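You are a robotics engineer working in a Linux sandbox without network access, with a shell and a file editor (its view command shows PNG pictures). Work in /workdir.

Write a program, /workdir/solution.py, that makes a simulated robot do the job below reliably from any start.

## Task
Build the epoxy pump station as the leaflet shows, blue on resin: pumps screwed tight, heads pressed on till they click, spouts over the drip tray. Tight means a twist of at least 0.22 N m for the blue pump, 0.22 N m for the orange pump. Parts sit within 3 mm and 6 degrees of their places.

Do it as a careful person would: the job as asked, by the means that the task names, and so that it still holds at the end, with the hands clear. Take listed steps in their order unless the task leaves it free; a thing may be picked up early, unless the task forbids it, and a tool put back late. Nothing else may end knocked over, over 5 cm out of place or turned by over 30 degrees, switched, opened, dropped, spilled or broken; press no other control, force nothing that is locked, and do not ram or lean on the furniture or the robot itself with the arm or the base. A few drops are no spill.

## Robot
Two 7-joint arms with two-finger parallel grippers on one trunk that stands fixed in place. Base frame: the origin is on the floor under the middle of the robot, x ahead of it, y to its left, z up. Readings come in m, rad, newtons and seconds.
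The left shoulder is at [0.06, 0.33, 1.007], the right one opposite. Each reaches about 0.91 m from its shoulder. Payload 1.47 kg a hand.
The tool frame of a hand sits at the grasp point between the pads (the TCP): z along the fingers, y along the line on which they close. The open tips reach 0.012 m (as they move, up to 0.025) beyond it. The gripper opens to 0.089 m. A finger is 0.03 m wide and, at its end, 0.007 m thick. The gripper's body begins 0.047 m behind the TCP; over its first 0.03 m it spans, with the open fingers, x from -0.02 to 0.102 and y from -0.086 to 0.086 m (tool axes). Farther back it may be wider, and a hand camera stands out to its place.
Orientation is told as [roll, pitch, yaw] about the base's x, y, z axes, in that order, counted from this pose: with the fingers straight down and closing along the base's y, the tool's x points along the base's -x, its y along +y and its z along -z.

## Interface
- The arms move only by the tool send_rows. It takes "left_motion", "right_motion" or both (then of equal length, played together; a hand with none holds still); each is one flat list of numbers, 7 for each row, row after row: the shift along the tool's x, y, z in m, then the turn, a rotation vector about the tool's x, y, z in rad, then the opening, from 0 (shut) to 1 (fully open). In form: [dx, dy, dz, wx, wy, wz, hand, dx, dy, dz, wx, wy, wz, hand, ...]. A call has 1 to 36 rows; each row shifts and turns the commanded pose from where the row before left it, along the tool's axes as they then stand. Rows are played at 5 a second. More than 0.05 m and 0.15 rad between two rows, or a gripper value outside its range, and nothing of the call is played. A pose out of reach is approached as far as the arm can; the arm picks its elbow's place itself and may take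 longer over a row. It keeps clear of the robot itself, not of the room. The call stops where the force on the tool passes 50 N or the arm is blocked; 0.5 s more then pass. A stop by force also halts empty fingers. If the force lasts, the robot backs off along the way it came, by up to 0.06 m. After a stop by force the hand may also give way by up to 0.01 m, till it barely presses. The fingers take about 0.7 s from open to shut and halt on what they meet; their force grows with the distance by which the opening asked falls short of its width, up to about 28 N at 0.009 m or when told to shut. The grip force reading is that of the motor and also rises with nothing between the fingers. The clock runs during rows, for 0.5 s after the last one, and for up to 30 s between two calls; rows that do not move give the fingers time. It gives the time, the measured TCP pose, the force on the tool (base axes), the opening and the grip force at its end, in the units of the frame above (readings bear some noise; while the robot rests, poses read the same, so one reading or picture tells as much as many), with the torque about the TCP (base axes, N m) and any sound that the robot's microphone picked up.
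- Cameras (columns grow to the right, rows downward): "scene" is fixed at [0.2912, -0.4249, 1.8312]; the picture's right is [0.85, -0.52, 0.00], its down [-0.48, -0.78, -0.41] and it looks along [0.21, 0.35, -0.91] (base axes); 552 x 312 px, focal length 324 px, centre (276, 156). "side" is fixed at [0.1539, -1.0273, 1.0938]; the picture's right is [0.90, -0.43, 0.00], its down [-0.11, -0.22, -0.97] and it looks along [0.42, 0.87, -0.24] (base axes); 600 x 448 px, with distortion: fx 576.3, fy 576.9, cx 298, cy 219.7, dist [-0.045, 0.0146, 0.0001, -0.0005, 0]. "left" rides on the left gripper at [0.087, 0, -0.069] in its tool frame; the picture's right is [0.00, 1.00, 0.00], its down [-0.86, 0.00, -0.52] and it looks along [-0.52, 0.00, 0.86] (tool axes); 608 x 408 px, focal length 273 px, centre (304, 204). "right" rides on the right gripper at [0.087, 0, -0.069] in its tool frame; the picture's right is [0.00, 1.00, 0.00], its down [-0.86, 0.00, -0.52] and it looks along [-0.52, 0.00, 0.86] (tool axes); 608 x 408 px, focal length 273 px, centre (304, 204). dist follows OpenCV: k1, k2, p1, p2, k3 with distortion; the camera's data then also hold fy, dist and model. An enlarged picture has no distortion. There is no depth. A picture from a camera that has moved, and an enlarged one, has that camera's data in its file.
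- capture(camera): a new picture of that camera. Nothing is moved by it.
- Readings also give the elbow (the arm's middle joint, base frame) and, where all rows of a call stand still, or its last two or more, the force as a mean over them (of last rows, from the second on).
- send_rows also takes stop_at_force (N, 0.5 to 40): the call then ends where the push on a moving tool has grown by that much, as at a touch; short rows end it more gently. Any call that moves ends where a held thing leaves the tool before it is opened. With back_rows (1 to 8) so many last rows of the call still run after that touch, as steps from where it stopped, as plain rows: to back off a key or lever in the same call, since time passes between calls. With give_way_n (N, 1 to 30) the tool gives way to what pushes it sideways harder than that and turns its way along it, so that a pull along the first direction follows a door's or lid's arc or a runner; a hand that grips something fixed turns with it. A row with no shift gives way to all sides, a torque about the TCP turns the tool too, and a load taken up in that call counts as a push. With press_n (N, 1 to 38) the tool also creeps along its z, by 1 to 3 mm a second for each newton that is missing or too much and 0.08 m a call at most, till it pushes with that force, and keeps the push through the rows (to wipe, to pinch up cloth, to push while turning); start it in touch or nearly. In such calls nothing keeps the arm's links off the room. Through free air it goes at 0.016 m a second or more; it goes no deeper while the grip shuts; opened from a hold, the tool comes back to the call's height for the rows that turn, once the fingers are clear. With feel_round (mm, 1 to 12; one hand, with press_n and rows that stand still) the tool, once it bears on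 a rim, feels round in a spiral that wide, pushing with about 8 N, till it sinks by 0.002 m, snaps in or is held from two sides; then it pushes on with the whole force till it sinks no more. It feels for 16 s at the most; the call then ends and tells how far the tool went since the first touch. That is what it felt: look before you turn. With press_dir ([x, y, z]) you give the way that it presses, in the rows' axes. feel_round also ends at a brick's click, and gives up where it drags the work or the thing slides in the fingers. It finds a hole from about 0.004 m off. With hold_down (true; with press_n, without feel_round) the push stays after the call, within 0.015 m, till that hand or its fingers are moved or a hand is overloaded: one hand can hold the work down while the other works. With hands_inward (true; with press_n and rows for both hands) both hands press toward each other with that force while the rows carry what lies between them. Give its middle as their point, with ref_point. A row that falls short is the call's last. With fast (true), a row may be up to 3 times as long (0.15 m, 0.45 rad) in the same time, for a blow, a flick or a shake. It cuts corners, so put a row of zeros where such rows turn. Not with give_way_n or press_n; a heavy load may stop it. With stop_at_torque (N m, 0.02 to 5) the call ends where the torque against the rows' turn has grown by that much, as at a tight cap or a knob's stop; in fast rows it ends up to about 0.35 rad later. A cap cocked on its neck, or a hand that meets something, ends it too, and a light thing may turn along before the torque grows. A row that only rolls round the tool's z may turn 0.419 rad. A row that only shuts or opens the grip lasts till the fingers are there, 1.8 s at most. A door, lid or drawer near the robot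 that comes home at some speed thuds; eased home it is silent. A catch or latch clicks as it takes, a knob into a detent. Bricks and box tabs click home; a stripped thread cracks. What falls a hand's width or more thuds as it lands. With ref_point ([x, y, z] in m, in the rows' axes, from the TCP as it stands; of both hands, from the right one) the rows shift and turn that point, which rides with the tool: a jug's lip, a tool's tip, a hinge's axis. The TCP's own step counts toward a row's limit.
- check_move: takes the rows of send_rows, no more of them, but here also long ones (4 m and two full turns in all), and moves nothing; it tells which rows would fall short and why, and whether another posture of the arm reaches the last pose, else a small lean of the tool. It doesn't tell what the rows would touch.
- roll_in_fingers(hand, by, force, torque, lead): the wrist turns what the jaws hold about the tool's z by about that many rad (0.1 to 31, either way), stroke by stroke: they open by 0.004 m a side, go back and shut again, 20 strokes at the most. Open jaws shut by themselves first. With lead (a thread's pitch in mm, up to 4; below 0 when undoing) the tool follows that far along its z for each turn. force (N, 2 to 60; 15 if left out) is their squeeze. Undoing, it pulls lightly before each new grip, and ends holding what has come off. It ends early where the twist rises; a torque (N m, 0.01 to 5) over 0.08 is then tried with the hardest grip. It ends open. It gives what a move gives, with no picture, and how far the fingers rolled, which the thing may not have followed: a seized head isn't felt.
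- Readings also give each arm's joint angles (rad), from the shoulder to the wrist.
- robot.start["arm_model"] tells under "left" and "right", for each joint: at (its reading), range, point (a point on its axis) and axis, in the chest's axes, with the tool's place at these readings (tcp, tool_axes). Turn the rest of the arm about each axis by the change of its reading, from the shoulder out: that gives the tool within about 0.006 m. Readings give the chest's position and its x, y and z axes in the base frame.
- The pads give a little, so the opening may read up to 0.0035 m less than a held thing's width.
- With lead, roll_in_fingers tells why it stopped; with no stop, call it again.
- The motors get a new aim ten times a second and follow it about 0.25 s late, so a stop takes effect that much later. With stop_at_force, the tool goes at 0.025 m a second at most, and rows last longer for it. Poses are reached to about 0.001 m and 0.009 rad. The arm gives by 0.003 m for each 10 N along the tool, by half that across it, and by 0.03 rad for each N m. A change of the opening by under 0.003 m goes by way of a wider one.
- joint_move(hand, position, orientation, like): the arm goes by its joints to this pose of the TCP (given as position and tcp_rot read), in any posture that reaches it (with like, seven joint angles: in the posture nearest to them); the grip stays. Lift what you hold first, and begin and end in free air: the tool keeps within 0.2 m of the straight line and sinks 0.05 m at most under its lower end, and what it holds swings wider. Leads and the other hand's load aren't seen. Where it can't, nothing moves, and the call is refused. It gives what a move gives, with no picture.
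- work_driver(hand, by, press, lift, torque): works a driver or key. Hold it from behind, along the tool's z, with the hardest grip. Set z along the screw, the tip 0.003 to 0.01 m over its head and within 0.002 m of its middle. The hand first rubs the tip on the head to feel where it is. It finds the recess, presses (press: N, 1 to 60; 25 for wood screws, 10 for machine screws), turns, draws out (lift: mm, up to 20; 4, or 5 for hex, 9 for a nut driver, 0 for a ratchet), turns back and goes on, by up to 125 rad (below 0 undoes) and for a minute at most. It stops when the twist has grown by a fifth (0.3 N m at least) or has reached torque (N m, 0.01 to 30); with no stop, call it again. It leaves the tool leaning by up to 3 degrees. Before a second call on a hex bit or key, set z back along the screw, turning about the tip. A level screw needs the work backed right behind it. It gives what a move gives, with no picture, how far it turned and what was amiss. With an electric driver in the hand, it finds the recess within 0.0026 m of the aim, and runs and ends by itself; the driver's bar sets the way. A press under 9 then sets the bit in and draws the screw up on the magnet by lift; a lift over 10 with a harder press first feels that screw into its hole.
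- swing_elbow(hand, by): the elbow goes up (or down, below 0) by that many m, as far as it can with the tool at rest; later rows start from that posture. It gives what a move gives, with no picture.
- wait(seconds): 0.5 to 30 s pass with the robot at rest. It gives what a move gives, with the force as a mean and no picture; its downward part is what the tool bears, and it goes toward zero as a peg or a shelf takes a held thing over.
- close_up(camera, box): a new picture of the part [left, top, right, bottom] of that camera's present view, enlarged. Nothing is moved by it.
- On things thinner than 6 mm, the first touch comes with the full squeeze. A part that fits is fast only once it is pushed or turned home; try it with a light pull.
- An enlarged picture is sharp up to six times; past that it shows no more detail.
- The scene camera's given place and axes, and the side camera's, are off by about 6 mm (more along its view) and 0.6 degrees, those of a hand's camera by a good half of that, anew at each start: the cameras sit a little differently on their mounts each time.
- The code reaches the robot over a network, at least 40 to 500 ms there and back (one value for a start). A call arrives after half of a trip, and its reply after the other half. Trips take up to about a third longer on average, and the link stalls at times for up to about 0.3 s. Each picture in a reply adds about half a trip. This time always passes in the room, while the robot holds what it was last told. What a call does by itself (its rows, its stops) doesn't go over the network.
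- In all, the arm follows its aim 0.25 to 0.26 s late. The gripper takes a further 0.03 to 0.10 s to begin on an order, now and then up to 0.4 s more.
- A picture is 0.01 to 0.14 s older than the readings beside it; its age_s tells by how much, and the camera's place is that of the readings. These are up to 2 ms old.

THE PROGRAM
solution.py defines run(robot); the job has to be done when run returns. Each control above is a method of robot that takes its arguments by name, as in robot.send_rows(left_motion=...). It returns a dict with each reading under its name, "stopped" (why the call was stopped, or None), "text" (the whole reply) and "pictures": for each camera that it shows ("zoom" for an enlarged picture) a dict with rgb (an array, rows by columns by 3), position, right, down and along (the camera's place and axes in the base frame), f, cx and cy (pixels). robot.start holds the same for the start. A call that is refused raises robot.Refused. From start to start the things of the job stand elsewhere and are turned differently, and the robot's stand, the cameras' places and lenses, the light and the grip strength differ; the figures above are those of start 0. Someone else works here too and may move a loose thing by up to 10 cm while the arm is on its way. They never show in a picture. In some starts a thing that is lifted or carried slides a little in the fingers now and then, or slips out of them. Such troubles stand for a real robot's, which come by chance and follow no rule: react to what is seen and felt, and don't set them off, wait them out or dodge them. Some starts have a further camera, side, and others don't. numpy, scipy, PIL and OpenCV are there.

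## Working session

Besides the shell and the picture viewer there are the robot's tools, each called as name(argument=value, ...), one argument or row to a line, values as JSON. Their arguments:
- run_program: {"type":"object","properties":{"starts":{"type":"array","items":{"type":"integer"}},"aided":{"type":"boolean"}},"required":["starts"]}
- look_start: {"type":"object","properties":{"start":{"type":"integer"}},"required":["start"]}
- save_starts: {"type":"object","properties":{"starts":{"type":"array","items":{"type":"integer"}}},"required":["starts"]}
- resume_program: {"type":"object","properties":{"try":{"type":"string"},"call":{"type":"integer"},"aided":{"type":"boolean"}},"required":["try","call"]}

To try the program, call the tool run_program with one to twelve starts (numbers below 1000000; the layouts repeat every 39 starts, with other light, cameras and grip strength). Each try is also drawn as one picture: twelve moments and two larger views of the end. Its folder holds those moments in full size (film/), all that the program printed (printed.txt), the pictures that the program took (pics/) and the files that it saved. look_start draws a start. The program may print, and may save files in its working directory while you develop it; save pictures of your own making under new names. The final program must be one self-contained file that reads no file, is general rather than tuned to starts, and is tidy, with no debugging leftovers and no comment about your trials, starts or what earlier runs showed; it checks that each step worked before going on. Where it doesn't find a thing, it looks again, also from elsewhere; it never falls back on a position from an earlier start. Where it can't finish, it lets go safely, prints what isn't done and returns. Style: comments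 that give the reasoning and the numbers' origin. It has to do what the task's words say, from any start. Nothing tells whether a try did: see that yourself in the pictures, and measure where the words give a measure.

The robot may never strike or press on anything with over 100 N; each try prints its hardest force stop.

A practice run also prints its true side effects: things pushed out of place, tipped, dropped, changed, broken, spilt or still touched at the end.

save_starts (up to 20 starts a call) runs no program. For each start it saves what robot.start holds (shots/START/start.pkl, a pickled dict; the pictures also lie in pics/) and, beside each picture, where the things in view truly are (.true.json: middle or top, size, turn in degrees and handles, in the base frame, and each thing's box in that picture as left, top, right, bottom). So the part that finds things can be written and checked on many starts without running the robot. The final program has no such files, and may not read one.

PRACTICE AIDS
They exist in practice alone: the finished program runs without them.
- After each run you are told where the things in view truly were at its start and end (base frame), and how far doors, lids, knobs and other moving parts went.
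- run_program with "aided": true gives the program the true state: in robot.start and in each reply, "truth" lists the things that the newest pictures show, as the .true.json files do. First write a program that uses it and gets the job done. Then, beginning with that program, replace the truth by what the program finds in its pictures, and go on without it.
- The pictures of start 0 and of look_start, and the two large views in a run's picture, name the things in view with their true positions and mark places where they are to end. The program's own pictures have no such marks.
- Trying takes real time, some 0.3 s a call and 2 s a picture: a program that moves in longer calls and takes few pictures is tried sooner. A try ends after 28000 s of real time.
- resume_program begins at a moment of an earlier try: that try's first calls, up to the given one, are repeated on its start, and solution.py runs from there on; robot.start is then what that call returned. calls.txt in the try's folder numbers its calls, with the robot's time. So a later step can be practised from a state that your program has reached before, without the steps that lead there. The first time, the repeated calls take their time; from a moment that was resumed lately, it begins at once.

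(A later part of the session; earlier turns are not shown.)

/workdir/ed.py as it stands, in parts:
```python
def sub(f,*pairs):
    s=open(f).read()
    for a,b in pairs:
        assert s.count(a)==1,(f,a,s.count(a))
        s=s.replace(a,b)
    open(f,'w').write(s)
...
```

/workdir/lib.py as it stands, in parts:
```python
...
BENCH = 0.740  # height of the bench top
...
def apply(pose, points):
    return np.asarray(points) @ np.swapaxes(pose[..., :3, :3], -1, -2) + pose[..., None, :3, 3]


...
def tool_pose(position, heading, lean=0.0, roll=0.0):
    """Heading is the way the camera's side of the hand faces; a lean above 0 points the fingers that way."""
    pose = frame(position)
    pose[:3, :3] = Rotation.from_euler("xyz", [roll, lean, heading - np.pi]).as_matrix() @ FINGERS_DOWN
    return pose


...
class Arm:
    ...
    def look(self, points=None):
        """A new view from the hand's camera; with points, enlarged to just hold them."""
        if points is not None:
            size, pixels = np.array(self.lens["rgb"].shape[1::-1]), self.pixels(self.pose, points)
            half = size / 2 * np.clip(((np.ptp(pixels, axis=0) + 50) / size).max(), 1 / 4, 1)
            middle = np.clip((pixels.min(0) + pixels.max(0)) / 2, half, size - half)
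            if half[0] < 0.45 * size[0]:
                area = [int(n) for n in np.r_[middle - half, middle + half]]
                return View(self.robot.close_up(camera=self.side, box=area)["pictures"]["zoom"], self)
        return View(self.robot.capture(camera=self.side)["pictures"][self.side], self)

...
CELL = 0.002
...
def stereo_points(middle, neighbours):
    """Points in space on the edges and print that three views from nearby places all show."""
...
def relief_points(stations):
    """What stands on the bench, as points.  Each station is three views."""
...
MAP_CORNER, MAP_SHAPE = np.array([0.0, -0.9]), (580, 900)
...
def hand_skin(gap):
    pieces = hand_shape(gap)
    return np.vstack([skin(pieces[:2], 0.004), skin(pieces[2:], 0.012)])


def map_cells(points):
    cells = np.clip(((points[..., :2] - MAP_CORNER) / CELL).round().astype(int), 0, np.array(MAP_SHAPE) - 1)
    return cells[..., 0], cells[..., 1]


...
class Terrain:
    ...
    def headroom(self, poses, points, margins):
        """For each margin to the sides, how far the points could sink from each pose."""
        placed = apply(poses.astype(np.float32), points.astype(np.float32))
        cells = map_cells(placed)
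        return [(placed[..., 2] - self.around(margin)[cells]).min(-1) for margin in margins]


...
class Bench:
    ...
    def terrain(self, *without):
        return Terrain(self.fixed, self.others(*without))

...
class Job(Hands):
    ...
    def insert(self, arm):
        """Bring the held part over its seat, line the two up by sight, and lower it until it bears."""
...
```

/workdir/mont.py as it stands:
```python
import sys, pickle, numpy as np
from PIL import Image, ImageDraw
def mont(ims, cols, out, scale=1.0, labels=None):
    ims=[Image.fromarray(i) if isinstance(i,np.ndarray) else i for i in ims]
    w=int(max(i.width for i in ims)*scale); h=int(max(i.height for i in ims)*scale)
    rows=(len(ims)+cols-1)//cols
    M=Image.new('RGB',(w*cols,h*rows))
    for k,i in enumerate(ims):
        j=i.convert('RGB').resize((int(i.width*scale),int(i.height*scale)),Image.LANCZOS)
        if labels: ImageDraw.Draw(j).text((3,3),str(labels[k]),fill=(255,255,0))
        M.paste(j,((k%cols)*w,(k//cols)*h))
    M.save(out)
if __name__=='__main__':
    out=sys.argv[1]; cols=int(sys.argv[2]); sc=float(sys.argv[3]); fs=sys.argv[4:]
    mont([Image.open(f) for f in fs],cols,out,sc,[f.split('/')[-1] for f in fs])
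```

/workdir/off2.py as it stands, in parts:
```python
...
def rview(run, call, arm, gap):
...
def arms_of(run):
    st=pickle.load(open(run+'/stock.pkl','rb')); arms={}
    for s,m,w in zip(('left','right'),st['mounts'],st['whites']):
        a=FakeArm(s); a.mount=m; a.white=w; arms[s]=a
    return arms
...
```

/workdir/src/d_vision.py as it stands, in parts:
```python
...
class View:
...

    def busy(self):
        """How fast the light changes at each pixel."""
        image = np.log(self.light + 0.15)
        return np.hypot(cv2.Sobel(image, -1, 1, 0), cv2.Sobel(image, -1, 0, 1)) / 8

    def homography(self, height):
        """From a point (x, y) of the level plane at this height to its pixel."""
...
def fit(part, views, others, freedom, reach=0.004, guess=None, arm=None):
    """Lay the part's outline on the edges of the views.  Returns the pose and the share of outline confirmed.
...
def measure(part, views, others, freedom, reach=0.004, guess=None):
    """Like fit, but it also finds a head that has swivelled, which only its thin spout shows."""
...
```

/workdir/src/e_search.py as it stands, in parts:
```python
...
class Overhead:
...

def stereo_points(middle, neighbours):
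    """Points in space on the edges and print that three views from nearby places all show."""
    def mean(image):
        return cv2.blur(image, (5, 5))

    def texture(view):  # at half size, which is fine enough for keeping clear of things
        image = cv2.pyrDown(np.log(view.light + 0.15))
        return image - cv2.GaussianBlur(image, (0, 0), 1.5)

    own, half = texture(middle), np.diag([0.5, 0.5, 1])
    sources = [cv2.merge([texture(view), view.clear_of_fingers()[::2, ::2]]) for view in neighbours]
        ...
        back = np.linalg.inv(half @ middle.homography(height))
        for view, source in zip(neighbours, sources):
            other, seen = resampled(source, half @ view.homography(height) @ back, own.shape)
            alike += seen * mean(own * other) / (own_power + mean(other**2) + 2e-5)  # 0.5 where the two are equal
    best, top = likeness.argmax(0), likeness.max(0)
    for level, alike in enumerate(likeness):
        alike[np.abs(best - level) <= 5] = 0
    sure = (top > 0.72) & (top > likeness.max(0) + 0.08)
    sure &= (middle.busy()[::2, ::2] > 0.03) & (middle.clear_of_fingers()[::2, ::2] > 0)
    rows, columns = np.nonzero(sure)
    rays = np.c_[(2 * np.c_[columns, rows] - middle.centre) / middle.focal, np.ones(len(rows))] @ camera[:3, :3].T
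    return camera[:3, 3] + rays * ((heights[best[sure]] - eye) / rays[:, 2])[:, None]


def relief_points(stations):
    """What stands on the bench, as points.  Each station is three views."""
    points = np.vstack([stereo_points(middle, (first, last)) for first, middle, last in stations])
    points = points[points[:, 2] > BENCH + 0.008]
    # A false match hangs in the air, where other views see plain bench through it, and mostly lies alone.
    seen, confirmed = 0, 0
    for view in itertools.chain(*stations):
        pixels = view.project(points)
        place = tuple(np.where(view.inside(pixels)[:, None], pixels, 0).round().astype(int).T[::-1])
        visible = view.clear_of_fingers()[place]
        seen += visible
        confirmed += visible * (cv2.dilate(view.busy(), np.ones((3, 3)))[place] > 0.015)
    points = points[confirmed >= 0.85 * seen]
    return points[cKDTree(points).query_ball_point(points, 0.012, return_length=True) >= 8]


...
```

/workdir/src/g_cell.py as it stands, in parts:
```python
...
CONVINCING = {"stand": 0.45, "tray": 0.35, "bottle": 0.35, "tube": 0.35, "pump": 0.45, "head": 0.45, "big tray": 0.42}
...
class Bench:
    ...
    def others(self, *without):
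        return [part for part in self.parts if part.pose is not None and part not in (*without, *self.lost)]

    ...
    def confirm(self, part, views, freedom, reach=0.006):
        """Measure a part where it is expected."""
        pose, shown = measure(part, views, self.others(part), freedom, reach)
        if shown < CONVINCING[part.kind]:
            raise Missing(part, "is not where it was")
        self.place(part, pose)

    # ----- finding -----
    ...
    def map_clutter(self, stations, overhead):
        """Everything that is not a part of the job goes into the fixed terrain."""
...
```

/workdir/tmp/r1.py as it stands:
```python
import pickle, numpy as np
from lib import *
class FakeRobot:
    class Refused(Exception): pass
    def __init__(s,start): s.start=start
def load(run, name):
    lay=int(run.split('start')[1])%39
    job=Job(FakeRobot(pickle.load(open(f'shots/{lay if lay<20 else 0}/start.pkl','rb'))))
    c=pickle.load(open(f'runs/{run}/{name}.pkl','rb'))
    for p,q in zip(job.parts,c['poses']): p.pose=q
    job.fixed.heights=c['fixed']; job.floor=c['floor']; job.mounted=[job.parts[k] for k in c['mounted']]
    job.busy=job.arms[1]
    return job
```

run_program(
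  starts=[161,162,168,127,128,130,131,132,133,134],
)

```text
start 161: the program ran to its end; ended at 885 s after 423 calls; force stops 0; side effects: none; picture: runs/028_start161/film.png
truly, at the start (base frame, m): pump stand middle [0.71, -0.053, 0.761], turned 90.0 degrees; steel drip tray middle [0.568, 0.222, 0.752], turned -88.0 degrees; resin dispenser bottle middle [0.49, 0.004, 0.801], turned -144.0 degrees; dip tube middle [0.687, -0.374, 0.807], turned -86.0 degrees; hardener dispenser bottle middle [0.703, 0.352, 0.801], turned -170.0 degrees; dip tube middle [0.757, -0.369, 0.807], turned -86.0 degrees; blue pump middle [0.535, -0.321, 0.775], turned -91.0 degrees; blue pump head middle [0.55, -0.108, 0.752], turned 172.0 degrees; orange pump middle [0.486, -0.093, 0.771], turned -22.0 degrees; orange pump head middle [0.465, -0.19, 0.752], turned -11.0 degrees; pump tray middle [0.653, -0.327, 0.76], turned -86.0 degrees; bottle tray middle [0.653, 0.224, 0.746], turned -88.0 degrees; thumb nut middle [0.75, -0.495, 0.75], turned -90.0 degrees; pump station leaflet middle [0.918, -0.085, 0.873], turned -90.0 degrees
truly, at the end (base frame, m): pump stand middle [0.71, -0.053, 0.761], turned 90.0 degrees; steel drip tray middle [0.751, -0.052, 0.757], turned -90.0 degrees; resin dispenser bottle middle [0.676, -0.103, 0.81], turned 180.0 degrees; dip tube middle [0.676, -0.103, 0.825], turned -71.0 degrees; hardener dispenser bottle middle [0.675, -0.003, 0.81], turned -90.0 degrees; dip tube middle [0.676, -0.003, 0.825], turned -54.0 degrees; blue pump middle [0.676, -0.103, 0.889], turned -176.0 degrees; blue pump head middle [0.701, -0.102, 0.921], turned 90.0 degrees; orange pump middle [0.675, -0.003, 0.889], turned -18.0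 degrees; orange pump head middle [0.701, -0.003, 0.92], turned 90.0 degrees; yellow lead middle [0.536, 0.601, 0.743]; red lead middle [0.536, 0.453, 0.743]

start 162: the program ran to its end; ended at 818 s after 379 calls; force stops 0; side effects: none; picture: runs/028_start162/film.png
truly, at the start (base frame, m): pump stand middle [0.447, 0.179, 0.761], turned -87.0 degrees; steel drip tray middle [0.412, 0.398, 0.752], turned 18.0 degrees; resin dispenser bottle middle [0.278, 0.125, 0.801], turned 133.0 degrees; dip tube middle [0.415, -0.16, 0.807], turned -90.0 degrees; hardener dispenser bottle middle [0.453, 0.491, 0.805], turned -21.0 degrees; dip tube middle [0.485, -0.16, 0.807], turned -90.0 degrees; blue pump middle [0.674, -0.138, 0.771], turned -157.0 degrees; blue pump head middle [0.482, -0.215, 0.752], turned -99.0 degrees; orange pump middle [0.436, -0.292, 0.771], turned 13.0 degrees; orange pump head middle [0.254, -0.082, 0.756], turned -55.0 degrees; pump tray middle [0.385, -0.11, 0.76], turned -90.0 degrees; pump station leaflet middle [0.685, 0.15, 0.873], turned -90.0 degrees; bottle tray middle [0.403, 0.439, 0.746], turned -77.0 degrees; thumb nut middle [0.5, -0.295, 0.75], turned -90.0 degrees; thumb nut middle [0.56, -0.295, 0.75], turned -90.0 degrees
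truly, at the end (base frame, m): pump stand middle [0.447, 0.179, 0.761], turned -87.0 degrees; steel drip tray middle [0.408, 0.177, 0.757], turned -87.0 degrees; resin dispenser bottle middle [0.479, 0.231, 0.81], turned -177.0 degrees; dip tube middle [0.485, 0.131, 0.825], turned -56.0 degrees; hardener dispenser bottle middle [0.484, 0.131, 0.81], turned -88.0 degrees; dip tube middle [0.479, 0.232, 0.825], turned -56.0 degrees; blue pump middle [0.479, 0.231, 0.889], turned 164.0 degrees; blue pump head middle [0.454, 0.23, 0.92], turned -88.0 degrees; orange pump middle [0.484, 0.131, 0.889], turned 44.0 degrees; orange pump head middle [0.459, 0.13, 0.92], turned -88.0 degrees; red plug middle [0.39, 0.62, 0.747], turned -90.0 degrees; spinner motor middle [0.505, -0.471, 0.788], turned -90.0 degrees; red lead middle [0.286, 0.653, 0.743]; red plug middle [0.39, 0.686, 0.747], turned -90.0 degrees; bottle tray middle [0.403, 0.439, 0.746], turned -77.0 degrees; yellow plug middle [0.39, 0.768, 0.747], turned -90.0 degrees

start 168: the program ran to its end; ended at 889 s after 386 calls; force stops 0; side effects: none; picture: runs/028_start168/film.png
truly, at the start (base frame, m): pump stand middle [0.699, -0.003, 0.761], turned 70.0 degrees; steel drip tray middle [0.61, 0.292, 0.752], turned 60.0 degrees; resin dispenser bottle middle [0.524, 0.126, 0.801], turned -85.0 degrees; dip tube middle [0.665, -0.31, 0.807], turned -90.0 degrees; hardener dispenser bottle middle [0.721, 0.292, 0.805], turned -146.0 degrees; dip tube middle [0.735, -0.31, 0.807], turned -90.0 degrees; blue pump middle [0.494, -0.023, 0.771], turned -52.0 degrees; blue pump head middle [0.785, -0.219, 0.752], turned -41.0 degrees; orange pump middle [0.616, -0.414, 0.771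], turned -176.0 degrees; orange pump head middle [0.492, -0.105, 0.752], turned 180.0 degrees; pump tray middle [0.635, -0.26, 0.76], turned -90.0 degrees; yellow lead middle [0.536, 0.651, 0.743]; red lead middle [0.536, 0.503, 0.743]; thumb nut middle [0.75, -0.445, 0.75], turned -90.0 degrees; thumb nut middle [0.81, -0.445, 0.75], turned -90.0 degrees; yellow plug middle [0.639, 0.618, 0.747], turned -90.0 degrees
truly, at the end (base frame, m): pump stand middle [0.699, -0.003, 0.761], turned 70.0 degrees; steel drip tray middle [0.738, -0.017, 0.757], turned 70.0 degrees; resin dispenser bottle middle [0.649, -0.038, 0.81], turned -20.0 degrees; dip tube middle [0.649, -0.038, 0.825], turned -67.0 degrees; hardener dispenser bottle middle [0.684, 0.056, 0.81], turned 160.0 degrees; dip tube middle [0.684, 0.056, 0.825], turned -64.0 degrees; blue pump middle [0.649, -0.038, 0.889], turned -114.0 degrees; blue pump head middle [0.673, -0.047, 0.921], turned 69.0 degrees; orange pump middle [0.684, 0.056, 0.889], turned -174.0 degrees; orange pump head middle [0.708, 0.047, 0.92], turned 70.0 degrees; red lead middle [0.536, 0.503, 0.743]; yellow lead middle [0.536, 0.651, 0.743]

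start 127: the program ran to its end; ended at 831 s after 408 calls; force stops 0; side effects: none; picture: runs/028_start127/film.png
truly, at the start (base frame, m): pump stand middle [0.6, -0.098, 0.761], turned 5.0 degrees; steel drip tray middle [0.568, 0.16, 0.752], turned 177.0 degrees; resin dispenser bottle middle [0.709, -0.259, 0.801], turned 56.0 degrees; dip tube middle [0.665, -0.46, 0.807], turned -90.0 degrees; hardener dispenser bottle middle [0.608, 0.056, 0.805], turned -94.0 degrees; dip tube middle [0.735, -0.46, 0.807], turned -90.0 degrees; blue pump middle [0.638, -0.394, 0.775], turned -166.0 degrees; blue pump head middle [0.501, -0.243, 0.752], turned -9.0 degrees; orange pump middle [0.617, -0.228, 0.771], turned 37.0 degrees; orange pump head middle [0.561, -0.477, 0.756], turned -105.0 degrees; bottle tray middle [0.608, 0.117, 0.746], turned -89.0 degrees
truly, at the end (base frame, m): pump stand middle [0.6, -0.098, 0.761], turned 5.0 degrees; steel drip tray middle [0.604, -0.138, 0.757], turned 5.0 degrees; resin dispenser bottle middle [0.548, -0.067, 0.81], turned 94.0 degrees; dip tube middle [0.647, -0.059, 0.825], turned -57.0 degrees; hardener dispenser bottle middle [0.647, -0.059, 0.81], turned -85.0 degrees; dip tube middle [0.548, -0.068, 0.825], turned -35.0 degrees; blue pump middle [0.548, -0.067, 0.889], turned -110.0 degrees; blue pump head middle [0.55, -0.092, 0.921], turned 4.0 degrees; orange pump middle [0.647, -0.059, 0.889], turned -29.0 degrees; orange pump head middle [0.65, -0.084, 0.921], turned 5.0 degrees; yellow lead middle [0.536, 0.501, 0.743]

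start 128: the program ran to its end; ended at 828 s after 382 calls; force stops 0; side effects: none; picture: runs/028_start128/film.png
truly, at the start (base frame, m): pump stand middle [0.595, -0.094, 0.761], turned 84.0 degrees; steel drip tray middle [0.493, 0.238, 0.752], turned -174.0 degrees; resin dispenser bottle middle [0.664, 0.157, 0.805], turned 155.0 degrees; dip tube middle [0.587, -0.402, 0.807], turned -90.0 degrees; hardener dispenser bottle middle [0.656, 0.253, 0.805], turned -65.0 degrees; dip tube middle [0.657, -0.403, 0.807], turned -90.0 degrees; blue pump middle [0.734, -0.147, 0.771], turned -35.0 degrees; blue pump head middle [0.454, -0.141, 0.752], turned 28.0 degrees; orange pump middle [0.818, -0.466, 0.771], turned 140.0 degrees; orange pump head middle [0.68, -0.282, 0.756], turned 145.0 degrees; bottle tray middle [0.559, 0.185, 0.746], turned -85.0 degrees
truly, at the end (base frame, m): pump stand middle [0.595, -0.094, 0.761], turned 84.0 degrees; steel drip tray middle [0.636, -0.098, 0.757], turned -96.0 degrees; resin dispenser bottle middle [0.555, -0.14, 0.81], turned 84.0 degrees; dip tube middle [0.567, -0.04, 0.825], turned -56.0 degrees; hardener dispenser bottle middle [0.566, -0.04, 0.81], turned -96.0 degrees; dip tube middle [0.555, -0.139, 0.825], turned -68.0 degrees; blue pump middle [0.555, -0.14, 0.89], turned -28.0 degrees; blue pump head middle [0.581, -0.142, 0.921], turned 84.0 degrees; orange pump middle [0.566, -0.04, 0.889], turned 170.0 degrees; orange pump head middle [0.592, -0.043, 0.92], turned 84.0 degrees; yellow lead middle [0.486, 0.551, 0.743]; red lead middle [0.486, 0.403, 0.743]

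start 130: the program ran to its end; ended at 969 s after 417 calls; force stops 0; side effects: none; picture: runs/028_start130/film.png
truly, at the start (base frame, m): pump stand middle [0.608, -0.101, 0.761], turned -71.0 degrees; steel drip tray middle [0.452, 0.141, 0.752], turned -85.0 degrees; resin dispenser bottle middle [0.549, 0.195, 0.805], turned 15.0 degrees; dip tube middle [0.568, -0.403, 0.807], turned -89.0 degrees; hardener dispenser bottle middle [0.638, 0.156, 0.805], turned -83.0 degrees; dip tube middle [0.638, -0.402, 0.807], turned -89.0 degrees; blue pump middle [0.437, -0.097, 0.771], turned 93.0 degrees; blue pump head middle [0.634, -0.483, 0.752], turned 75.0 degrees; orange pump middle [0.743, -0.468, 0.771], turned -96.0 degrees; orange pump head middle [0.677, -0.288, 0.756], turned 142.0 degrees; pump tray middle [0.537, -0.353, 0.76], turned -89.0 degrees; bottle tray middle [0.537, 0.148, 0.746], turned -85.0 degrees; thumb nut middle [0.65, -0.545, 0.75], turned -90.0 degrees; red plug middle [0.54, 0.37, 0.747], turned -90.0 degrees; thumb nut middle [0.71, -0.545, 0.75], turned -90.0 degrees; red lead middle [0.436, 0.403, 0.743]
truly, at the end (base frame, m): pump stand middle [0.608, -0.101, 0.761], turned -71.0 degrees; steel drip tray middle [0.569, -0.114, 0.757], turned 109.0 degrees; resin dispenser bottle middle [0.625, -0.042, 0.81], turned -71.0 degrees; dip tube middle [0.625, -0.043, 0.825], turned -39.0 degrees; hardener dispenser bottle middle [0.657, -0.137, 0.81], turned -161.0 degrees; dip tube middle [0.657, -0.137, 0.825], turned -69.0 degrees; blue pump middle [0.625, -0.042, 0.889], turned 92.0 degrees; blue pump head middle [0.601, -0.05, 0.921], turned -71.0 degrees; orange pump middle [0.657, -0.137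, 0.889], turned -75.0 degrees; orange pump head middle [0.633, -0.145, 0.92], turned -71.0 degrees; yellow lead middle [0.436, 0.551, 0.743]; red lead middle [0.436, 0.403, 0.743]; yellow plug middle [0.54, 0.584, 0.747], turned -90.0 degrees; yellow plug middle [0.54, 0.518, 0.747], turned -90.0 degrees; red plug middle [0.54, 0.436, 0.747], turned -90.0 degrees

start 131: the program ran to its end; ended at 840 s after 385 calls; force stops 0; side effects: none; picture: runs/028_start131/film.png
truly, at the start (base frame, m): pump stand middle [0.419, 0.046, 0.761], turned 7.0 degrees; steel drip tray middle [0.426, 0.331, 0.752], turned -93.0 degrees; resin dispenser bottle middle [0.512, 0.379, 0.805], turned -43.0 degrees; dip tube middle [0.515, -0.26, 0.807], turned -90.0 degrees; hardener dispenser bottle middle [0.583, 0.151, 0.801], turned -110.0 degrees; dip tube middle [0.585, -0.26, 0.807], turned -90.0 degrees; blue pump middle [0.571, -0.059, 0.771], turned 172.0 degrees; blue pump head middle [0.351, -0.136, 0.756], turned -169.0 degrees; orange pump middle [0.526, -0.403, 0.771], turned -111.0 degrees; orange pump head middle [0.427, -0.426, 0.752], turned -104.0 degrees; bottle tray middle [0.511, 0.327, 0.746], turned -93.0 degrees; pump tray middle [0.485, -0.21, 0.76], turned -90.0 degrees; thumb nut middle [0.6, -0.395, 0.75], turned -90.0 degrees; pump station leaflet middle [0.784, 0.028, 0.873], turned -89.0 degrees; red plug middle [0.49, 0.52, 0.747], turned -90.0 degrees; thumb nut middle [0.66, -0.395, 0.75], turned -90.0 degrees
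truly, at the end (base frame, m): pump stand middle [0.419, 0.046, 0.761], turned 7.0 degrees; steel drip tray middle [0.425, 0.006, 0.757], turned -173.0 degrees; resin dispenser bottle middle [0.365, 0.074, 0.81], turned -173.0 degrees; dip tube middle [0.464, 0.087, 0.825], turned -43.0 degrees; hardener dispenser bottle middle [0.464, 0.087, 0.81], turned -83.0 degrees; dip tube middle [0.366, 0.075, 0.825], turned -39.0 degrees; blue pump middle [0.365, 0.074, 0.889], turned -160.0 degrees; blue pump head middle [0.368, 0.049, 0.92], turned 7.0 degrees; orange pump middle [0.464, 0.087, 0.889], turned -55.0 degrees; orange pump head middle [0.468, 0.062, 0.92], turned 7.0 degrees; red lead middle [0.386, 0.553, 0.743]; yellow lead middle [0.386, 0.701, 0.743]; red plug middle [0.49, 0.586, 0.747], turned -90.0 degrees; red plug middle [0.49, 0.52, 0.747], turned -90.0 degrees; yellow plug middle [0.489, 0.668, 0.747], turned -90.0 degrees; spinner motor middle [0.605, -0.571, 0.788], turned -90.0 degrees

start 132: the program ran to its end; ended at 776 s after 397 calls; force stops 0; side effects: none; picture: runs/028_start132/film.png
truly, at the start (base frame, m): pump stand middle [0.609, 0.029, 0.761], turned -163.0 degrees; steel drip tray middle [0.489, 0.301, 0.752], turned -101.0 degrees; resin dispenser bottle middle [0.674, 0.287, 0.805], turned -30.0 degrees; dip tube middle [0.645, -0.319, 0.807], turned -89.0 degrees; hardener dispenser bottle middle [0.572, 0.335, 0.805], turned -175.0 degrees; dip tube middle [0.715, -0.318, 0.807], turned -89.0 degrees; blue pump middle [0.507, -0.414, 0.771], turned 110.0 degrees; blue pump head middle [0.672, -0.124, 0.752], turned 97.0 degrees; orange pump middle [0.472, -0.123, 0.771], turned -35.0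 degrees; orange pump head middle [0.567, -0.219, 0.756], turned 123.0 degrees; bottle tray middle [0.572, 0.284, 0.746], turned -101.0 degrees; pump tray middle [0.615, -0.27, 0.76], turned -89.0 degrees; red lead middle [0.486, 0.503, 0.743]; red plug middle [0.59, 0.47, 0.747], turned -90.0 degrees
truly, at the end (base frame, m): pump stand middle [0.609, 0.029, 0.761], turned -163.0 degrees; steel drip tray middle [0.598, 0.068, 0.757], turned 17.0 degrees; resin dispenser bottle middle [0.667, 0.01, 0.81], turned 16.0 degrees; dip tube middle [0.667, 0.009, 0.825], turned -65.0 degrees; hardener dispenser bottle middle [0.571, -0.02, 0.81], turned -163.0 degrees; dip tube middle [0.572, -0.02, 0.825], turned -58.0 degrees; blue pump middle [0.667, 0.01, 0.889], turned -152.0 degrees; blue pump head middle [0.659, 0.034, 0.92], turned -163.0 degrees; orange pump middle [0.571, -0.02, 0.889], turned -16.0 degrees; orange pump head middle [0.564, 0.005, 0.921], turned -163.0 degrees; red lead middle [0.486, 0.503, 0.743]; yellow lead middle [0.486, 0.651, 0.743]

start 133: the program ran to its end; ended at 950 s after 426 calls; force stops 0; side effects: none; picture: runs/028_start133/film.png
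truly, at the start (base frame, m): pump stand middle [0.65, 0.026, 0.761], turned -98.0 degrees; steel drip tray middle [0.573, 0.217, 0.752], turned -175.0 degrees; resin dispenser bottle middle [0.66, 0.411, 0.801], turned -110.0 degrees; dip tube middle [0.623, -0.297, 0.807], turned -91.0 degrees; hardener dispenser bottle middle [0.471, 0.099, 0.801], turned -159.0 degrees; dip tube middle [0.693, -0.299, 0.807], turned -91.0 degrees; blue pump middle [0.482, -0.279, 0.775], turned 115.0 degrees; blue pump head middle [0.45, -0.19, 0.756], turned -123.0 degrees; orange pump middle [0.518, -0.11, 0.771], turned -2.0 degrees; orange pump head middle [0.48, -0.003, 0.752], turned -155.0 degrees; pump tray middle [0.594, -0.247, 0.76], turned -91.0 degrees; bottle tray middle [0.585, 0.26, 0.746], turned -90.0 degrees
truly, at the end (base frame, m): pump stand middle [0.65, 0.026, 0.761], turned -98.0 degrees; steel drip tray middle [0.61, 0.03, 0.757], turned -98.0 degrees; resin dispenser bottle middle [0.691, 0.071, 0.81], turned 172.0 degrees; dip tube middle [0.692, 0.07, 0.825], turned -65.0 degrees; hardener dispenser bottle middle [0.679, -0.028, 0.81], turned 172.0 degrees; dip tube middle [0.679, -0.028, 0.825], turned -74.0 degrees; blue pump middle [0.691, 0.071, 0.889], turned -69.0 degrees; blue pump head middle [0.666, 0.074, 0.921], turned -97.0 degrees; orange pump middle [0.679, -0.028, 0.889], turned -86.0 degrees; orange pump head middle [0.653, -0.024, 0.921], turned -98.0 degrees; red lead middle [0.486, 0.503, 0.743]; yellow lead middle [0.486, 0.651, 0.743]

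start 134: the program ran to its end; ended at 785 s after 387 calls; force stops 0; side effects: none; picture: runs/028_start134/film.png
truly, at the start (base frame, m): pump stand middle [0.693, -0.102, 0.761], turned 83.0 degrees; steel drip tray middle [0.555, 0.148, 0.752], turned -84.0 degrees; resin dispenser bottle middle [0.721, 0.126, 0.805], turned -24.0 degrees; dip tube middle [0.665, -0.41, 0.807], turned -90.0 degrees; hardener dispenser bottle middle [0.635, 0.159, 0.805], turned 162.0 degrees; dip tube middle [0.735, -0.41, 0.807], turned -90.0 degrees; blue pump middle [0.758, -0.358, 0.775], turned -58.0 degrees; blue pump head middle [0.636, -0.537, 0.752], turned -98.0 degrees; orange pump middle [0.552, -0.099, 0.771], turned 63.0 degrees; orange pump head middle [0.51, -0.194, 0.752], turned -150.0 degrees; bottle tray middle [0.639, 0.156, 0.746], turned -84.0 degrees; red lead middle [0.536, 0.403, 0.743]; red plug middle [0.64, 0.37, 0.747], turned -90.0 degrees; red plug middle [0.64, 0.436, 0.747], turned -90.0 degrees
truly, at the end (base frame, m): pump stand middle [0.693, -0.102, 0.761], turned 83.0 degrees; steel drip tray middle [0.733, -0.107, 0.757], turned -97.0 degrees; resin dispenser bottle middle [0.653, -0.147, 0.81], turned -7.0 degrees; dip tube middle [0.653, -0.146, 0.825], turned -67.0 degrees; hardener dispenser bottle middle [0.664, -0.048, 0.81], turned 173.0 degrees; dip tube middle [0.664, -0.048, 0.825], turned -66.0 degrees; blue pump middle [0.653, -0.147, 0.889], turned -72.0 degrees; blue pump head middle [0.678, -0.15, 0.92], turned 83.0 degrees; orange pump middle [0.664, -0.048, 0.889], turned -27.0 degrees; orange pump head middle [0.69, -0.051, 0.92], turned 83.0 degrees; yellow lead middle [0.536,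 0.551, 0.743]
```

```bash
cd /workdir; for s in 161 162 168 127 128 130 131 132 133 134; do f=runs/028_start$s/printed.txt; echo "$s snaps $(grep -c 'heard: snap' $f) cracks $(grep -c -i 'crack' $f) thud $(grep -c thud $f) tight: $(grep 'tighten True' $f | sed -E 's/.*room [0-9.]+ \[ *[-0-9.]+ +[-0-9.]+ +([-0-9.]+) *\].*/\1/' | tr '\n' ' ') | $(grep -E '^(Looking|Taking|Not done|The pump|The last|While)|CRASH' $f | tr '\n' ' ' | cut -c1-200)"; done; grep -h 'seated' runs/028_*/printed.txt | sed -E 's/.*seated //; s/(blue|orange) //; s/[][]//g' | awk '$2=="True"{k=$1; if($3>m[k])m[k]=$3} $2=="False"{print "F",$0} END{for(k in m)print k,m[k]}' | head -20
```

```text
161 snaps 2 cracks 0 thud 0 tight: 36. 37.  | Looking again: the orange pump is not where it was. The pump station is built. 
162 snaps 2 cracks 0 thud 0 tight: 40. 43.  | The pump station is built. 
168 snaps 2 cracks 0 thud 0 tight: 38. 41.  | The pump station is built. 
127 snaps 2 cracks 0 thud 0 tight: 43. 38.  | The pump station is built. 
128 snaps 2 cracks 0 thud 0 tight: 43. 44.  | The pump station is built. 
130 snaps 2 cracks 0 thud 0 tight: 49. 46.  | Looking again: the blue head was not gripped as planned. The pump station is built. 
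131 snaps 2 cracks 0 thud 0 tight: 41. 39.  | The pump station is built. 
132 snaps 2 cracks 0 thud 0 tight: 45. 39.  | The pump station is built. 
133 snaps 2 cracks 0 thud 0 tight: 39. 50.  | Looking again: the tray left the fingers. Looking again: the blue bottle or something beside it is in the way of the fingers. The pump station is built. 
134 snaps 2 cracks 0 thud 0 tight: 50. 38.  | Looking again: the blue head is not where it was. The pump station is built. 
F tray False 3.1 3.3 9.1
pump 2.1
tube 1.1
head 1.3
bottle 1.3
tray 1.6
```

```bash
cd /workdir && for a in "028_start130 not.gripped" "028_start133 in.the.way" "027_start118 not.gripped"; do set -- $a; echo "== $1"; grep -B6 -A5 -m1 "$2" runs/$1/printed.txt | sed -E 's/np.float64//g; s/array//g; s/ +/ /g' | cut -c1-150; done
```

```text
== 028_start130
[ 749.6 c327] seated orange pump True [0.9 0.8 5. ]
[ 749.6 c327] mounted orange pump None at [ 656.7 -136.7 859.3] tilt 0.3
[ 749.6 c327] MOUNT blue head
[ 749.6 c327] PLAN blue head fallen 0 cost 2.4 right w 0.0278 tool [ 609. -476.7 779.5] angles [-44.1 -0. 0. ] slack 0.134 goal [623.9 -42.4 908.5] 0 
[ 757.7 c330] confirm blue head f63 shown 0.91 moved [ 0.4 0.7 -0.5] at [ 609.4 -475.9 740.2] tilt 0.1 
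[ 760.6 c332] confirm blue head f64 shown 0.45 moved [-0.1 0.1 -0.3] at [ 609.3 -475.9 740. ] tilt 0.1 
[ 771.5 c337] mounted blue head the blue head was not gripped as planned at [ 609.3 -475.9 740. ] tilt 0.1
Looking again: the blue head was not gripped as planned.
[ 771.5 c337] SEARCH blue head
[ 828.9 c352] examine blue head True 8 [(([ 700.3, -477.6, 741.5]), 0), (([ 700.4, -477.6, 768. ]), 175), (([ 701.9, -478.1, 775.2]), 179), (([ 698.9,
[ 828.9 c352] found blue head None at [ 701.1 -477.9 741.2] tilt 0.9
[ 828.9 c352] MOUNT blue head
== 028_start133
[ 245.7 c105] mounted tray None at [610.3 31.3 749.3] tilt 0.1
[ 245.7 c105] MOUNT blue bottle
[ 245.7 c105] PLAN blue bottle fallen 0 cost 0.2 left w 0.052 tool [659.9 411.3 826.9] angles [-19.4 8.5 -0.4] slack 0.124 goal [692.1 71.3 749. ] 0 c
[ 252.6 c108] confirm blue bottle f12 shown 0.89 moved [ 0.2 -0.9 -0.4] at [660.8 410.7 740.2] tilt 0.4 
[ 256.2 c111] confirm blue bottle f13 shown 0.86 moved [-0.3 0.1 0.2] at [660.6 410.8 740.4] tilt 0.5 
[ 260.4 c112] send_rows {'stop_at_force': 4.0} stopped: stopped in row 11 (left hand): the force on the tool changed by as much as was asked; the []
[ 262.1 c113] mounted blue bottle the blue bottle or something beside it is in the way of the fingers at [660.6 410.8 740.4] tilt 0.5
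Looking again: the blue bottle or something beside it is in the way of the fingers.
[ 262.1 c113] SEARCH blue bottle
[ 299.3 c128] examine blue bottle True 2 [(([659.8, 411.5, 740.2]), 0), (([661.3, 410.4, 749.7]), 0)] shown 0.63 at [661. 410.7 740.3] tilt 0.1
[ 299.3 c128] found blue bottle None at [661. 410.7 740.3] tilt 0.1
[ 299.3 c128] MOUNT blue bottle
== 027_start118
[ 439.4 c201] mounted orange tube None at [ 721.7 -219.9 761.5] tilt 0.0
[ 439.4 c201] MOUNT blue pump
[ 439.4 c201] PLAN blue pump fallen 0 cost 1.6 right w 0.037 tool [ 467.3 -271.2 770.6] angles [45.3 8.7 -0.1] slack 0.046 goal [ 707.1 -121.8 858.5] 
[ 444.9 c204] confirm blue pump f44 shown 0.93 moved [ 0.7 0.1 -0.6] at [ 469.9 -269.1 739.9] tilt 0.2 
[ 449.7 c207] settle 3 err [-0.8 0.6 1.2] [-0.5 -2.4 0.4]
[ 449.7 c208] confirm blue pump f45 shown 0.48 moved [-0.1 -0.1 -0.1] at [ 469.8 -269.2 739.8] tilt 0.3 
[ 461.9 c214] mounted blue pump the blue pump was not gripped as planned at [ 469.8 -269.2 739.8] tilt 0.3
Looking again: the blue pump was not gripped as planned.
[ 461.9 c214] SEARCH blue pump
[ 514.5 c229] examine blue pump True 2 [(([ 477. , -201.6, 740.9]), 0), (([ 477.5, -201.4, 749.9]), 0)] shown 0.81 at [ 476.9 -201.1 740.3] tilt 0.4
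[ 514.5 c229] found blue pump None at [ 476.9 -201.1 740.3] tilt 0.4
[ 514.5 c229] MOUNT blue pump
```

```bash
cd /workdir && grep -A12 -m1 'in the way' runs/028_start133/printed.txt | grep -E 'PLAN|stopped' | sed -E 's/ +/ /g' | cut -c1-150; OMP_NUM_THREADS=1 python - <<'E'
import sys; sys.path.insert(0,'tmp')
from r1 import *
import glob
job=load('028_start133','stock'); b=job.bottles['blue']
h=job.terrain().heights
im=cv2.applyColorMap((np.clip((h-BENCH)/0.15,0,1)*255).astype(np.uint8),cv2.COLORMAP_VIRIDIS)
tool=tool_pose([0.6599,0.4113,0.8269+0.013],np.radians(-19.4),np.radians(8.5))
pts=apply(tool,hand_skin(0.072)); low=pts[pts[:,2]<0.90]
r,c=map_cells(b.middle); crop=cv2.resize(im[r-68:r+68,c-68:c+68],None,fx=3,fy=3,interpolation=cv2.INTER_NEAREST)
for p in low[::3]:
    rr,cc=(p[:2]-MAP_CORNER)/CELL-(r-68,c-68)
    cv2.circle(crop,(int(cc*3),int(rr*3)),1,(0,0,255),-1)
crop=crop[::-1,::-1]
calls=[int(l.split()[0]) for l in open('runs/028_start133/calls.txt') if 'close_up' in l or 'capture' in l]
files=sorted((f for f in glob.glob('runs/028_start133/pics/*.png') if '/000_' not in f),key=lambda f:int(f.split('/')[-1].split('_')[0]))
k=calls.index(111); print(calls[k:k+5],files[k:k+5])
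cv2.imwrite('tmp/a.png',np.hstack([crop,cv2.imread(files[k]),cv2.imread(files[k+2])]))
print(job.terrain(b).headroom(tool[None],hand_skin(0.072),(0,0.002,0.006,0.012,0.024)))
E
```

```text
[ 299.3 c128] PLAN blue bottle fallen 0 cost 0.7 left w 0.052 tool [660.8 410.3 826.6] angles [70.8 8.5 0. ] slack 0.123 goal [692.1 71.3 749. ] 0 cpu
[111, 116, 118, 120, 122] ['runs/028_start133/pics/133_zoom.png', 'runs/028_start133/pics/138_left.png', 'runs/028_start133/pics/140_left.png', 'runs/028_start133/pics/143_left.png', 'runs/028_start133/pics/146_zoom.png']
[array([0.07996309], dtype=float32), array([0.07996309], dtype=float32), array([0.07865012], dtype=float32), array([0.07084304], dtype=float32), array([0.06696308], dtype=float32)]
```

View /workdir/tmp/a.png

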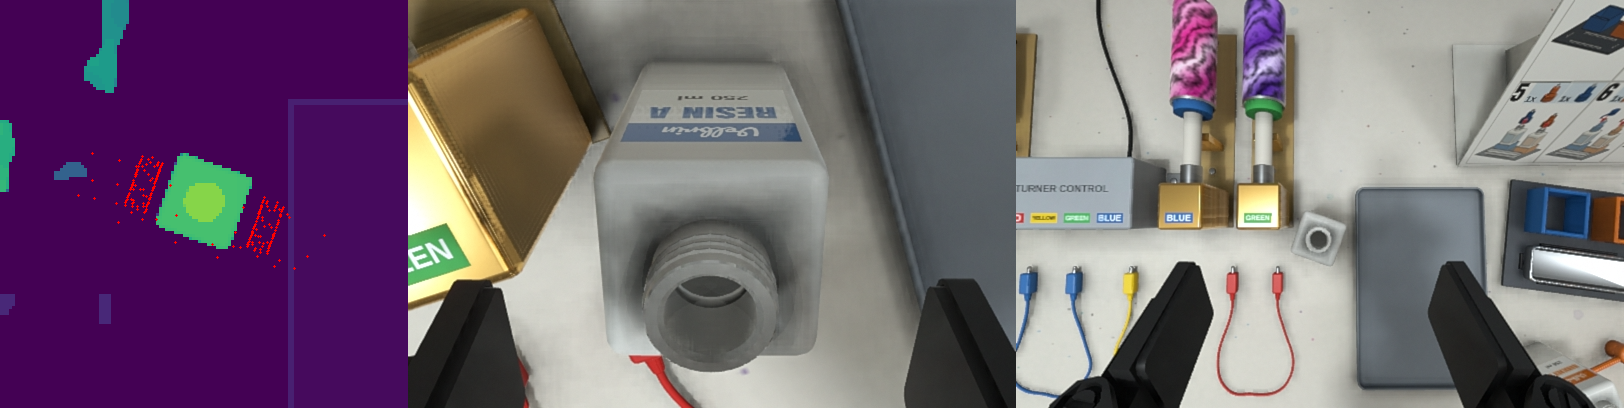

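```bash
cd /workdir && sed -n 1,200p off.py | head -40 | cut -c1-160; cat > tmp/r2.py <<'E'
import sys; sys.path.insert(0,'tmp')
from off2 import *
from r1 import load
import lib
def stations_of(run):
    run='runs/'+run
    arms=arms_of(run)
    calls=[int(l.split()[0]) for l in open(run+'/calls.txt') if 'close_up' in l or 'capture' in l][:18]
    vs=[rview(run,c,arms['left' if k<9 else 'right'],0.0885) for k,c in enumerate(calls)]
    return [vs[k:k+3] for k in range(0,18,3)]
def top(points,job,size=2):
    h=np.full(MAP_SHAPE,BENCH,np.float32); np.maximum.at(h,map_cells(points),points[:,2])
    return show(h)
def show(h):
    im=cv2.applyColorMap((np.clip((h-BENCH)/0.15,0,1)*255).astype(np.uint8),cv2.COLORMAP_TURBO); im[h<BENCH+0.001]=0
    return im[180:520,60:840][::-1,::-1].copy()
E
OMP_NUM_THREADS=1 python - <<'E'
import sys; sys.path.insert(0,'tmp')
from r2 import *
run='028_start133'; st=stations_of(run); job=load(run,'stock')
raw=np.vstack([stereo_points(m,(a,b)) for a,m,b in st]); raw=raw[raw[:,2]>BENCH+0.008]
pts=relief_points(st)
cv2.imwrite('tmp/a.png',np.vstack([np.hstack([top(raw,job),top(pts,job)]),np.hstack([show(job.fixed.heights),cv2.resize(st[1][1].raw[...,::-1],(780,523))[:340]])]))
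E
```

```text
"offline helpers"
import pickle, numpy as np, cv2, time
from lib import *
import lib
from mont import mont
np.set_printoptions(precision=2,suppress=True,linewidth=200)
CAMERA = frame((0.087, 0, -0.069), (0, -0.5425, 0)) @ frame(turn=UP * np.pi / 2)
class FakeArm:
    def __init__(s,side): s.side=side; s.mount=np.zeros(6); s.white=None
def mkview(c,arm):
    arm.pose=c['tool']; arm.gap=c['gap']
    if arm.white is None: arm.white=bench_colour(c['rgb'])
    v=View(c,arm); v.tag=c['tag']; v.raw=c['rgb']; return v
def true_parts(T):
    out=[]
    for t in T:
        n=t['name']; yaw=np.radians(t.get('yaw',0)); c=np.array(t['centre'])
        col='blue' if ('blue' in n or 'resin' in n) else 'orange'
        if n=='pump stand': p=Part('stand','',stand_shape())
        elif n=='steel drip tray': p=Part('tray','',tray_shape())
        elif n.endswith('dispenser bottle'): p=Part('bottle',col,bottle_shape(col))
        elif n=='dip tube': p=Part('tube','',tube_shape())
        elif n.endswith('pump'): p=Part('pump',col,pump_shape(col))
        elif n.endswith('pump head'): p=Part('head',col,head_shape(col)); c=c-0.0255*np.array([np.sin(yaw),-np.cos(yaw),0])
        else: continue
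        p.pose=frame([c[0],c[1],t['foot_top_z'][0]],UP*yaw); p.t=t; out.append(p)
    return out
def load(i):
    d=pickle.load(open(f'/workdir/data/{i}.pkl','rb'))
    arms={s:FakeArm(s) for s in('left','right')}
    V=[mkview(c,arms[c['side']]) for c in d['pics']]
    return V,true_parts(d['truth']),arms,d
def draw(v,parts,scale=1,others=None,hand=False):
    im=cv2.resize(np.ascontiguousarray(v.raw),None,fx=scale,fy=scale,interpolation=cv2.INTER_CUBIC)
    for p in parts:
        pts,n,col=v.outline(p,p.pose,[o for o in (others or parts) if o is not p])
        if not len(pts): continue
        for u in v.project(apply(p.pose,pts)):
            cv2.circle(im,tuple(np.round(((u+.5)*scale-.5)*16).astype(int)),12,(0,255,0),-1,cv2.LINE_AA,4)
    if hand:
```

View /workdir/tmp/a.png

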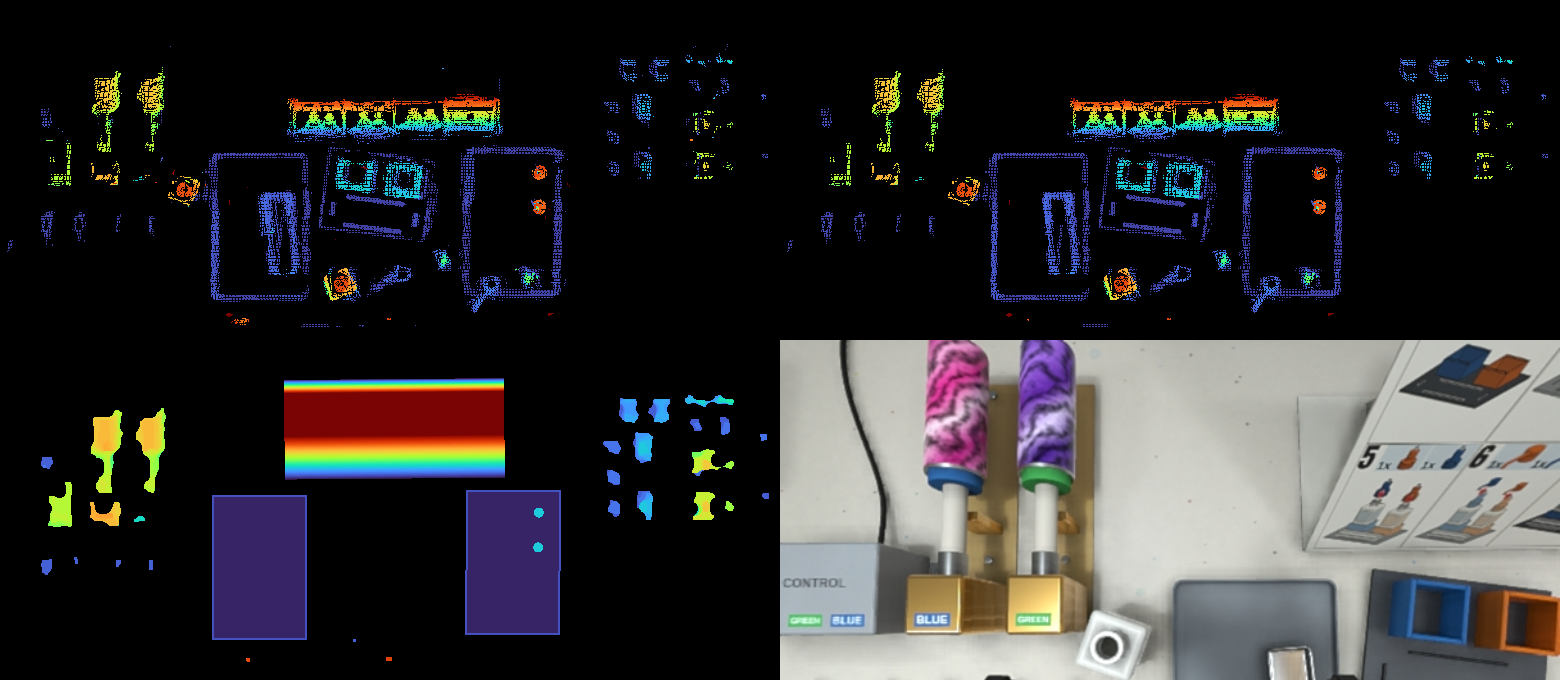

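```bash
cd /workdir && grep -n "busy()" src/*.py | cut -c1-120; python - <<'E'
from ed import *
sub('src/d_vision.py',
 ('''    def busy(self):
        """How fast the light changes at each pixel."""
        image = np.log(self.light + 0.15)
        return np.hypot(cv2.Sobel(image, -1, 1, 0), cv2.Sobel(image, -1, 0, 1)) / 8

''','''    def shade(self):
        return np.log(self.light + 0.15)

    def tint(self):
        """Polished brass is now light, now dark as the camera moves, but it keeps its tint."""
        return cv2.GaussianBlur(self.warmth / (self.light + 0.15), (0, 0), 0.7)

'''))
sub('src/e_search.py',
 ('''def stereo_points(middle, neighbours):
    """Points in space on the edges and print that three views from nearby places all show."""
''','''def steepness(image):
    return np.hypot(cv2.Sobel(image, -1, 1, 0), cv2.Sobel(image, -1, 0, 1)) / 8


def stereo_points(middle, neighbours, aspect):
    """Points in space on the edges and print that three views from nearby places all show in one aspect."""
'''),
 ('cv2.pyrDown(np.log(view.light + 0.15))','cv2.pyrDown(aspect(view))'),
 ('(middle.busy()[::2, ::2] > 0.03)','(steepness(aspect(middle))[::2, ::2] > 0.03)'),
 ('''    points = np.vstack([stereo_points(middle, (first, last)) for first, middle, last in stations])
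''','''    points = np.vstack([stereo_points(middle, (first, last), aspect)
                        for first, middle, last in stations for aspect in (View.shade, View.tint)])
'''),
 ('''        confirmed += visible * (cv2.dilate(view.busy(), np.ones((3, 3)))[place] > 0.015)
''','''        busy = np.maximum(steepness(view.shade()), steepness(view.tint()) / 2)
        confirmed += visible * (cv2.dilate(busy, np.ones((3, 3)))[place] > 0.015)
'''))
sub('src/g_cell.py',
 ('''        pose, shown = measure(part, views, self.others(part), freedom, reach)
        if shown < CONVINCING[part.kind]:
''','''        pose, shown = measure(part, views, self.others(part), freedom, reach)
        if len(views) > 1:  # it may have been moved since the older ones
            shown = min(shown, fit(part, views[-1:], self.others(part), freedom, 0.002, pose)[1] + 0.1)
        if shown < CONVINCING[part.kind]:
'''))
E
sh build.sh; cat > tmp/r3.py <<'E'
import sys,os; sys.path.insert(0,'tmp')
from r2 import *
rows=[]
for run in os.environ['RUNS'].split():
    st=stations_of(run); job=load(run,'stock'); old=job.fixed.heights.copy(); t0=time.time()
    job.map_clutter(st,Overhead([v for s in st for v in s])); print(run,'%.0f s'%(time.time()-t0))
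    rows.append(np.hstack([show(old),show(job.fixed.heights)]))
cv2.imwrite(os.environ.get('OUT','tmp/a.png'),np.vstack(rows))
E
RUNS="028_start133 028_start131 028_start127" OMP_NUM_THREADS=1 python - < tmp/r3.py
```

```text
src/e_search.py:134:    sure &= (middle.busy()[::2, ::2] > 0.03) & (middle.clear_of_fingers()[::2, ::2] > 0)
src/e_search.py:151:        confirmed += visible * (cv2.dilate(view.busy(), np.ones((3, 3)))[place] > 0.015)
028_start133 32 s
028_start131 32 s
028_start127 31 s
```

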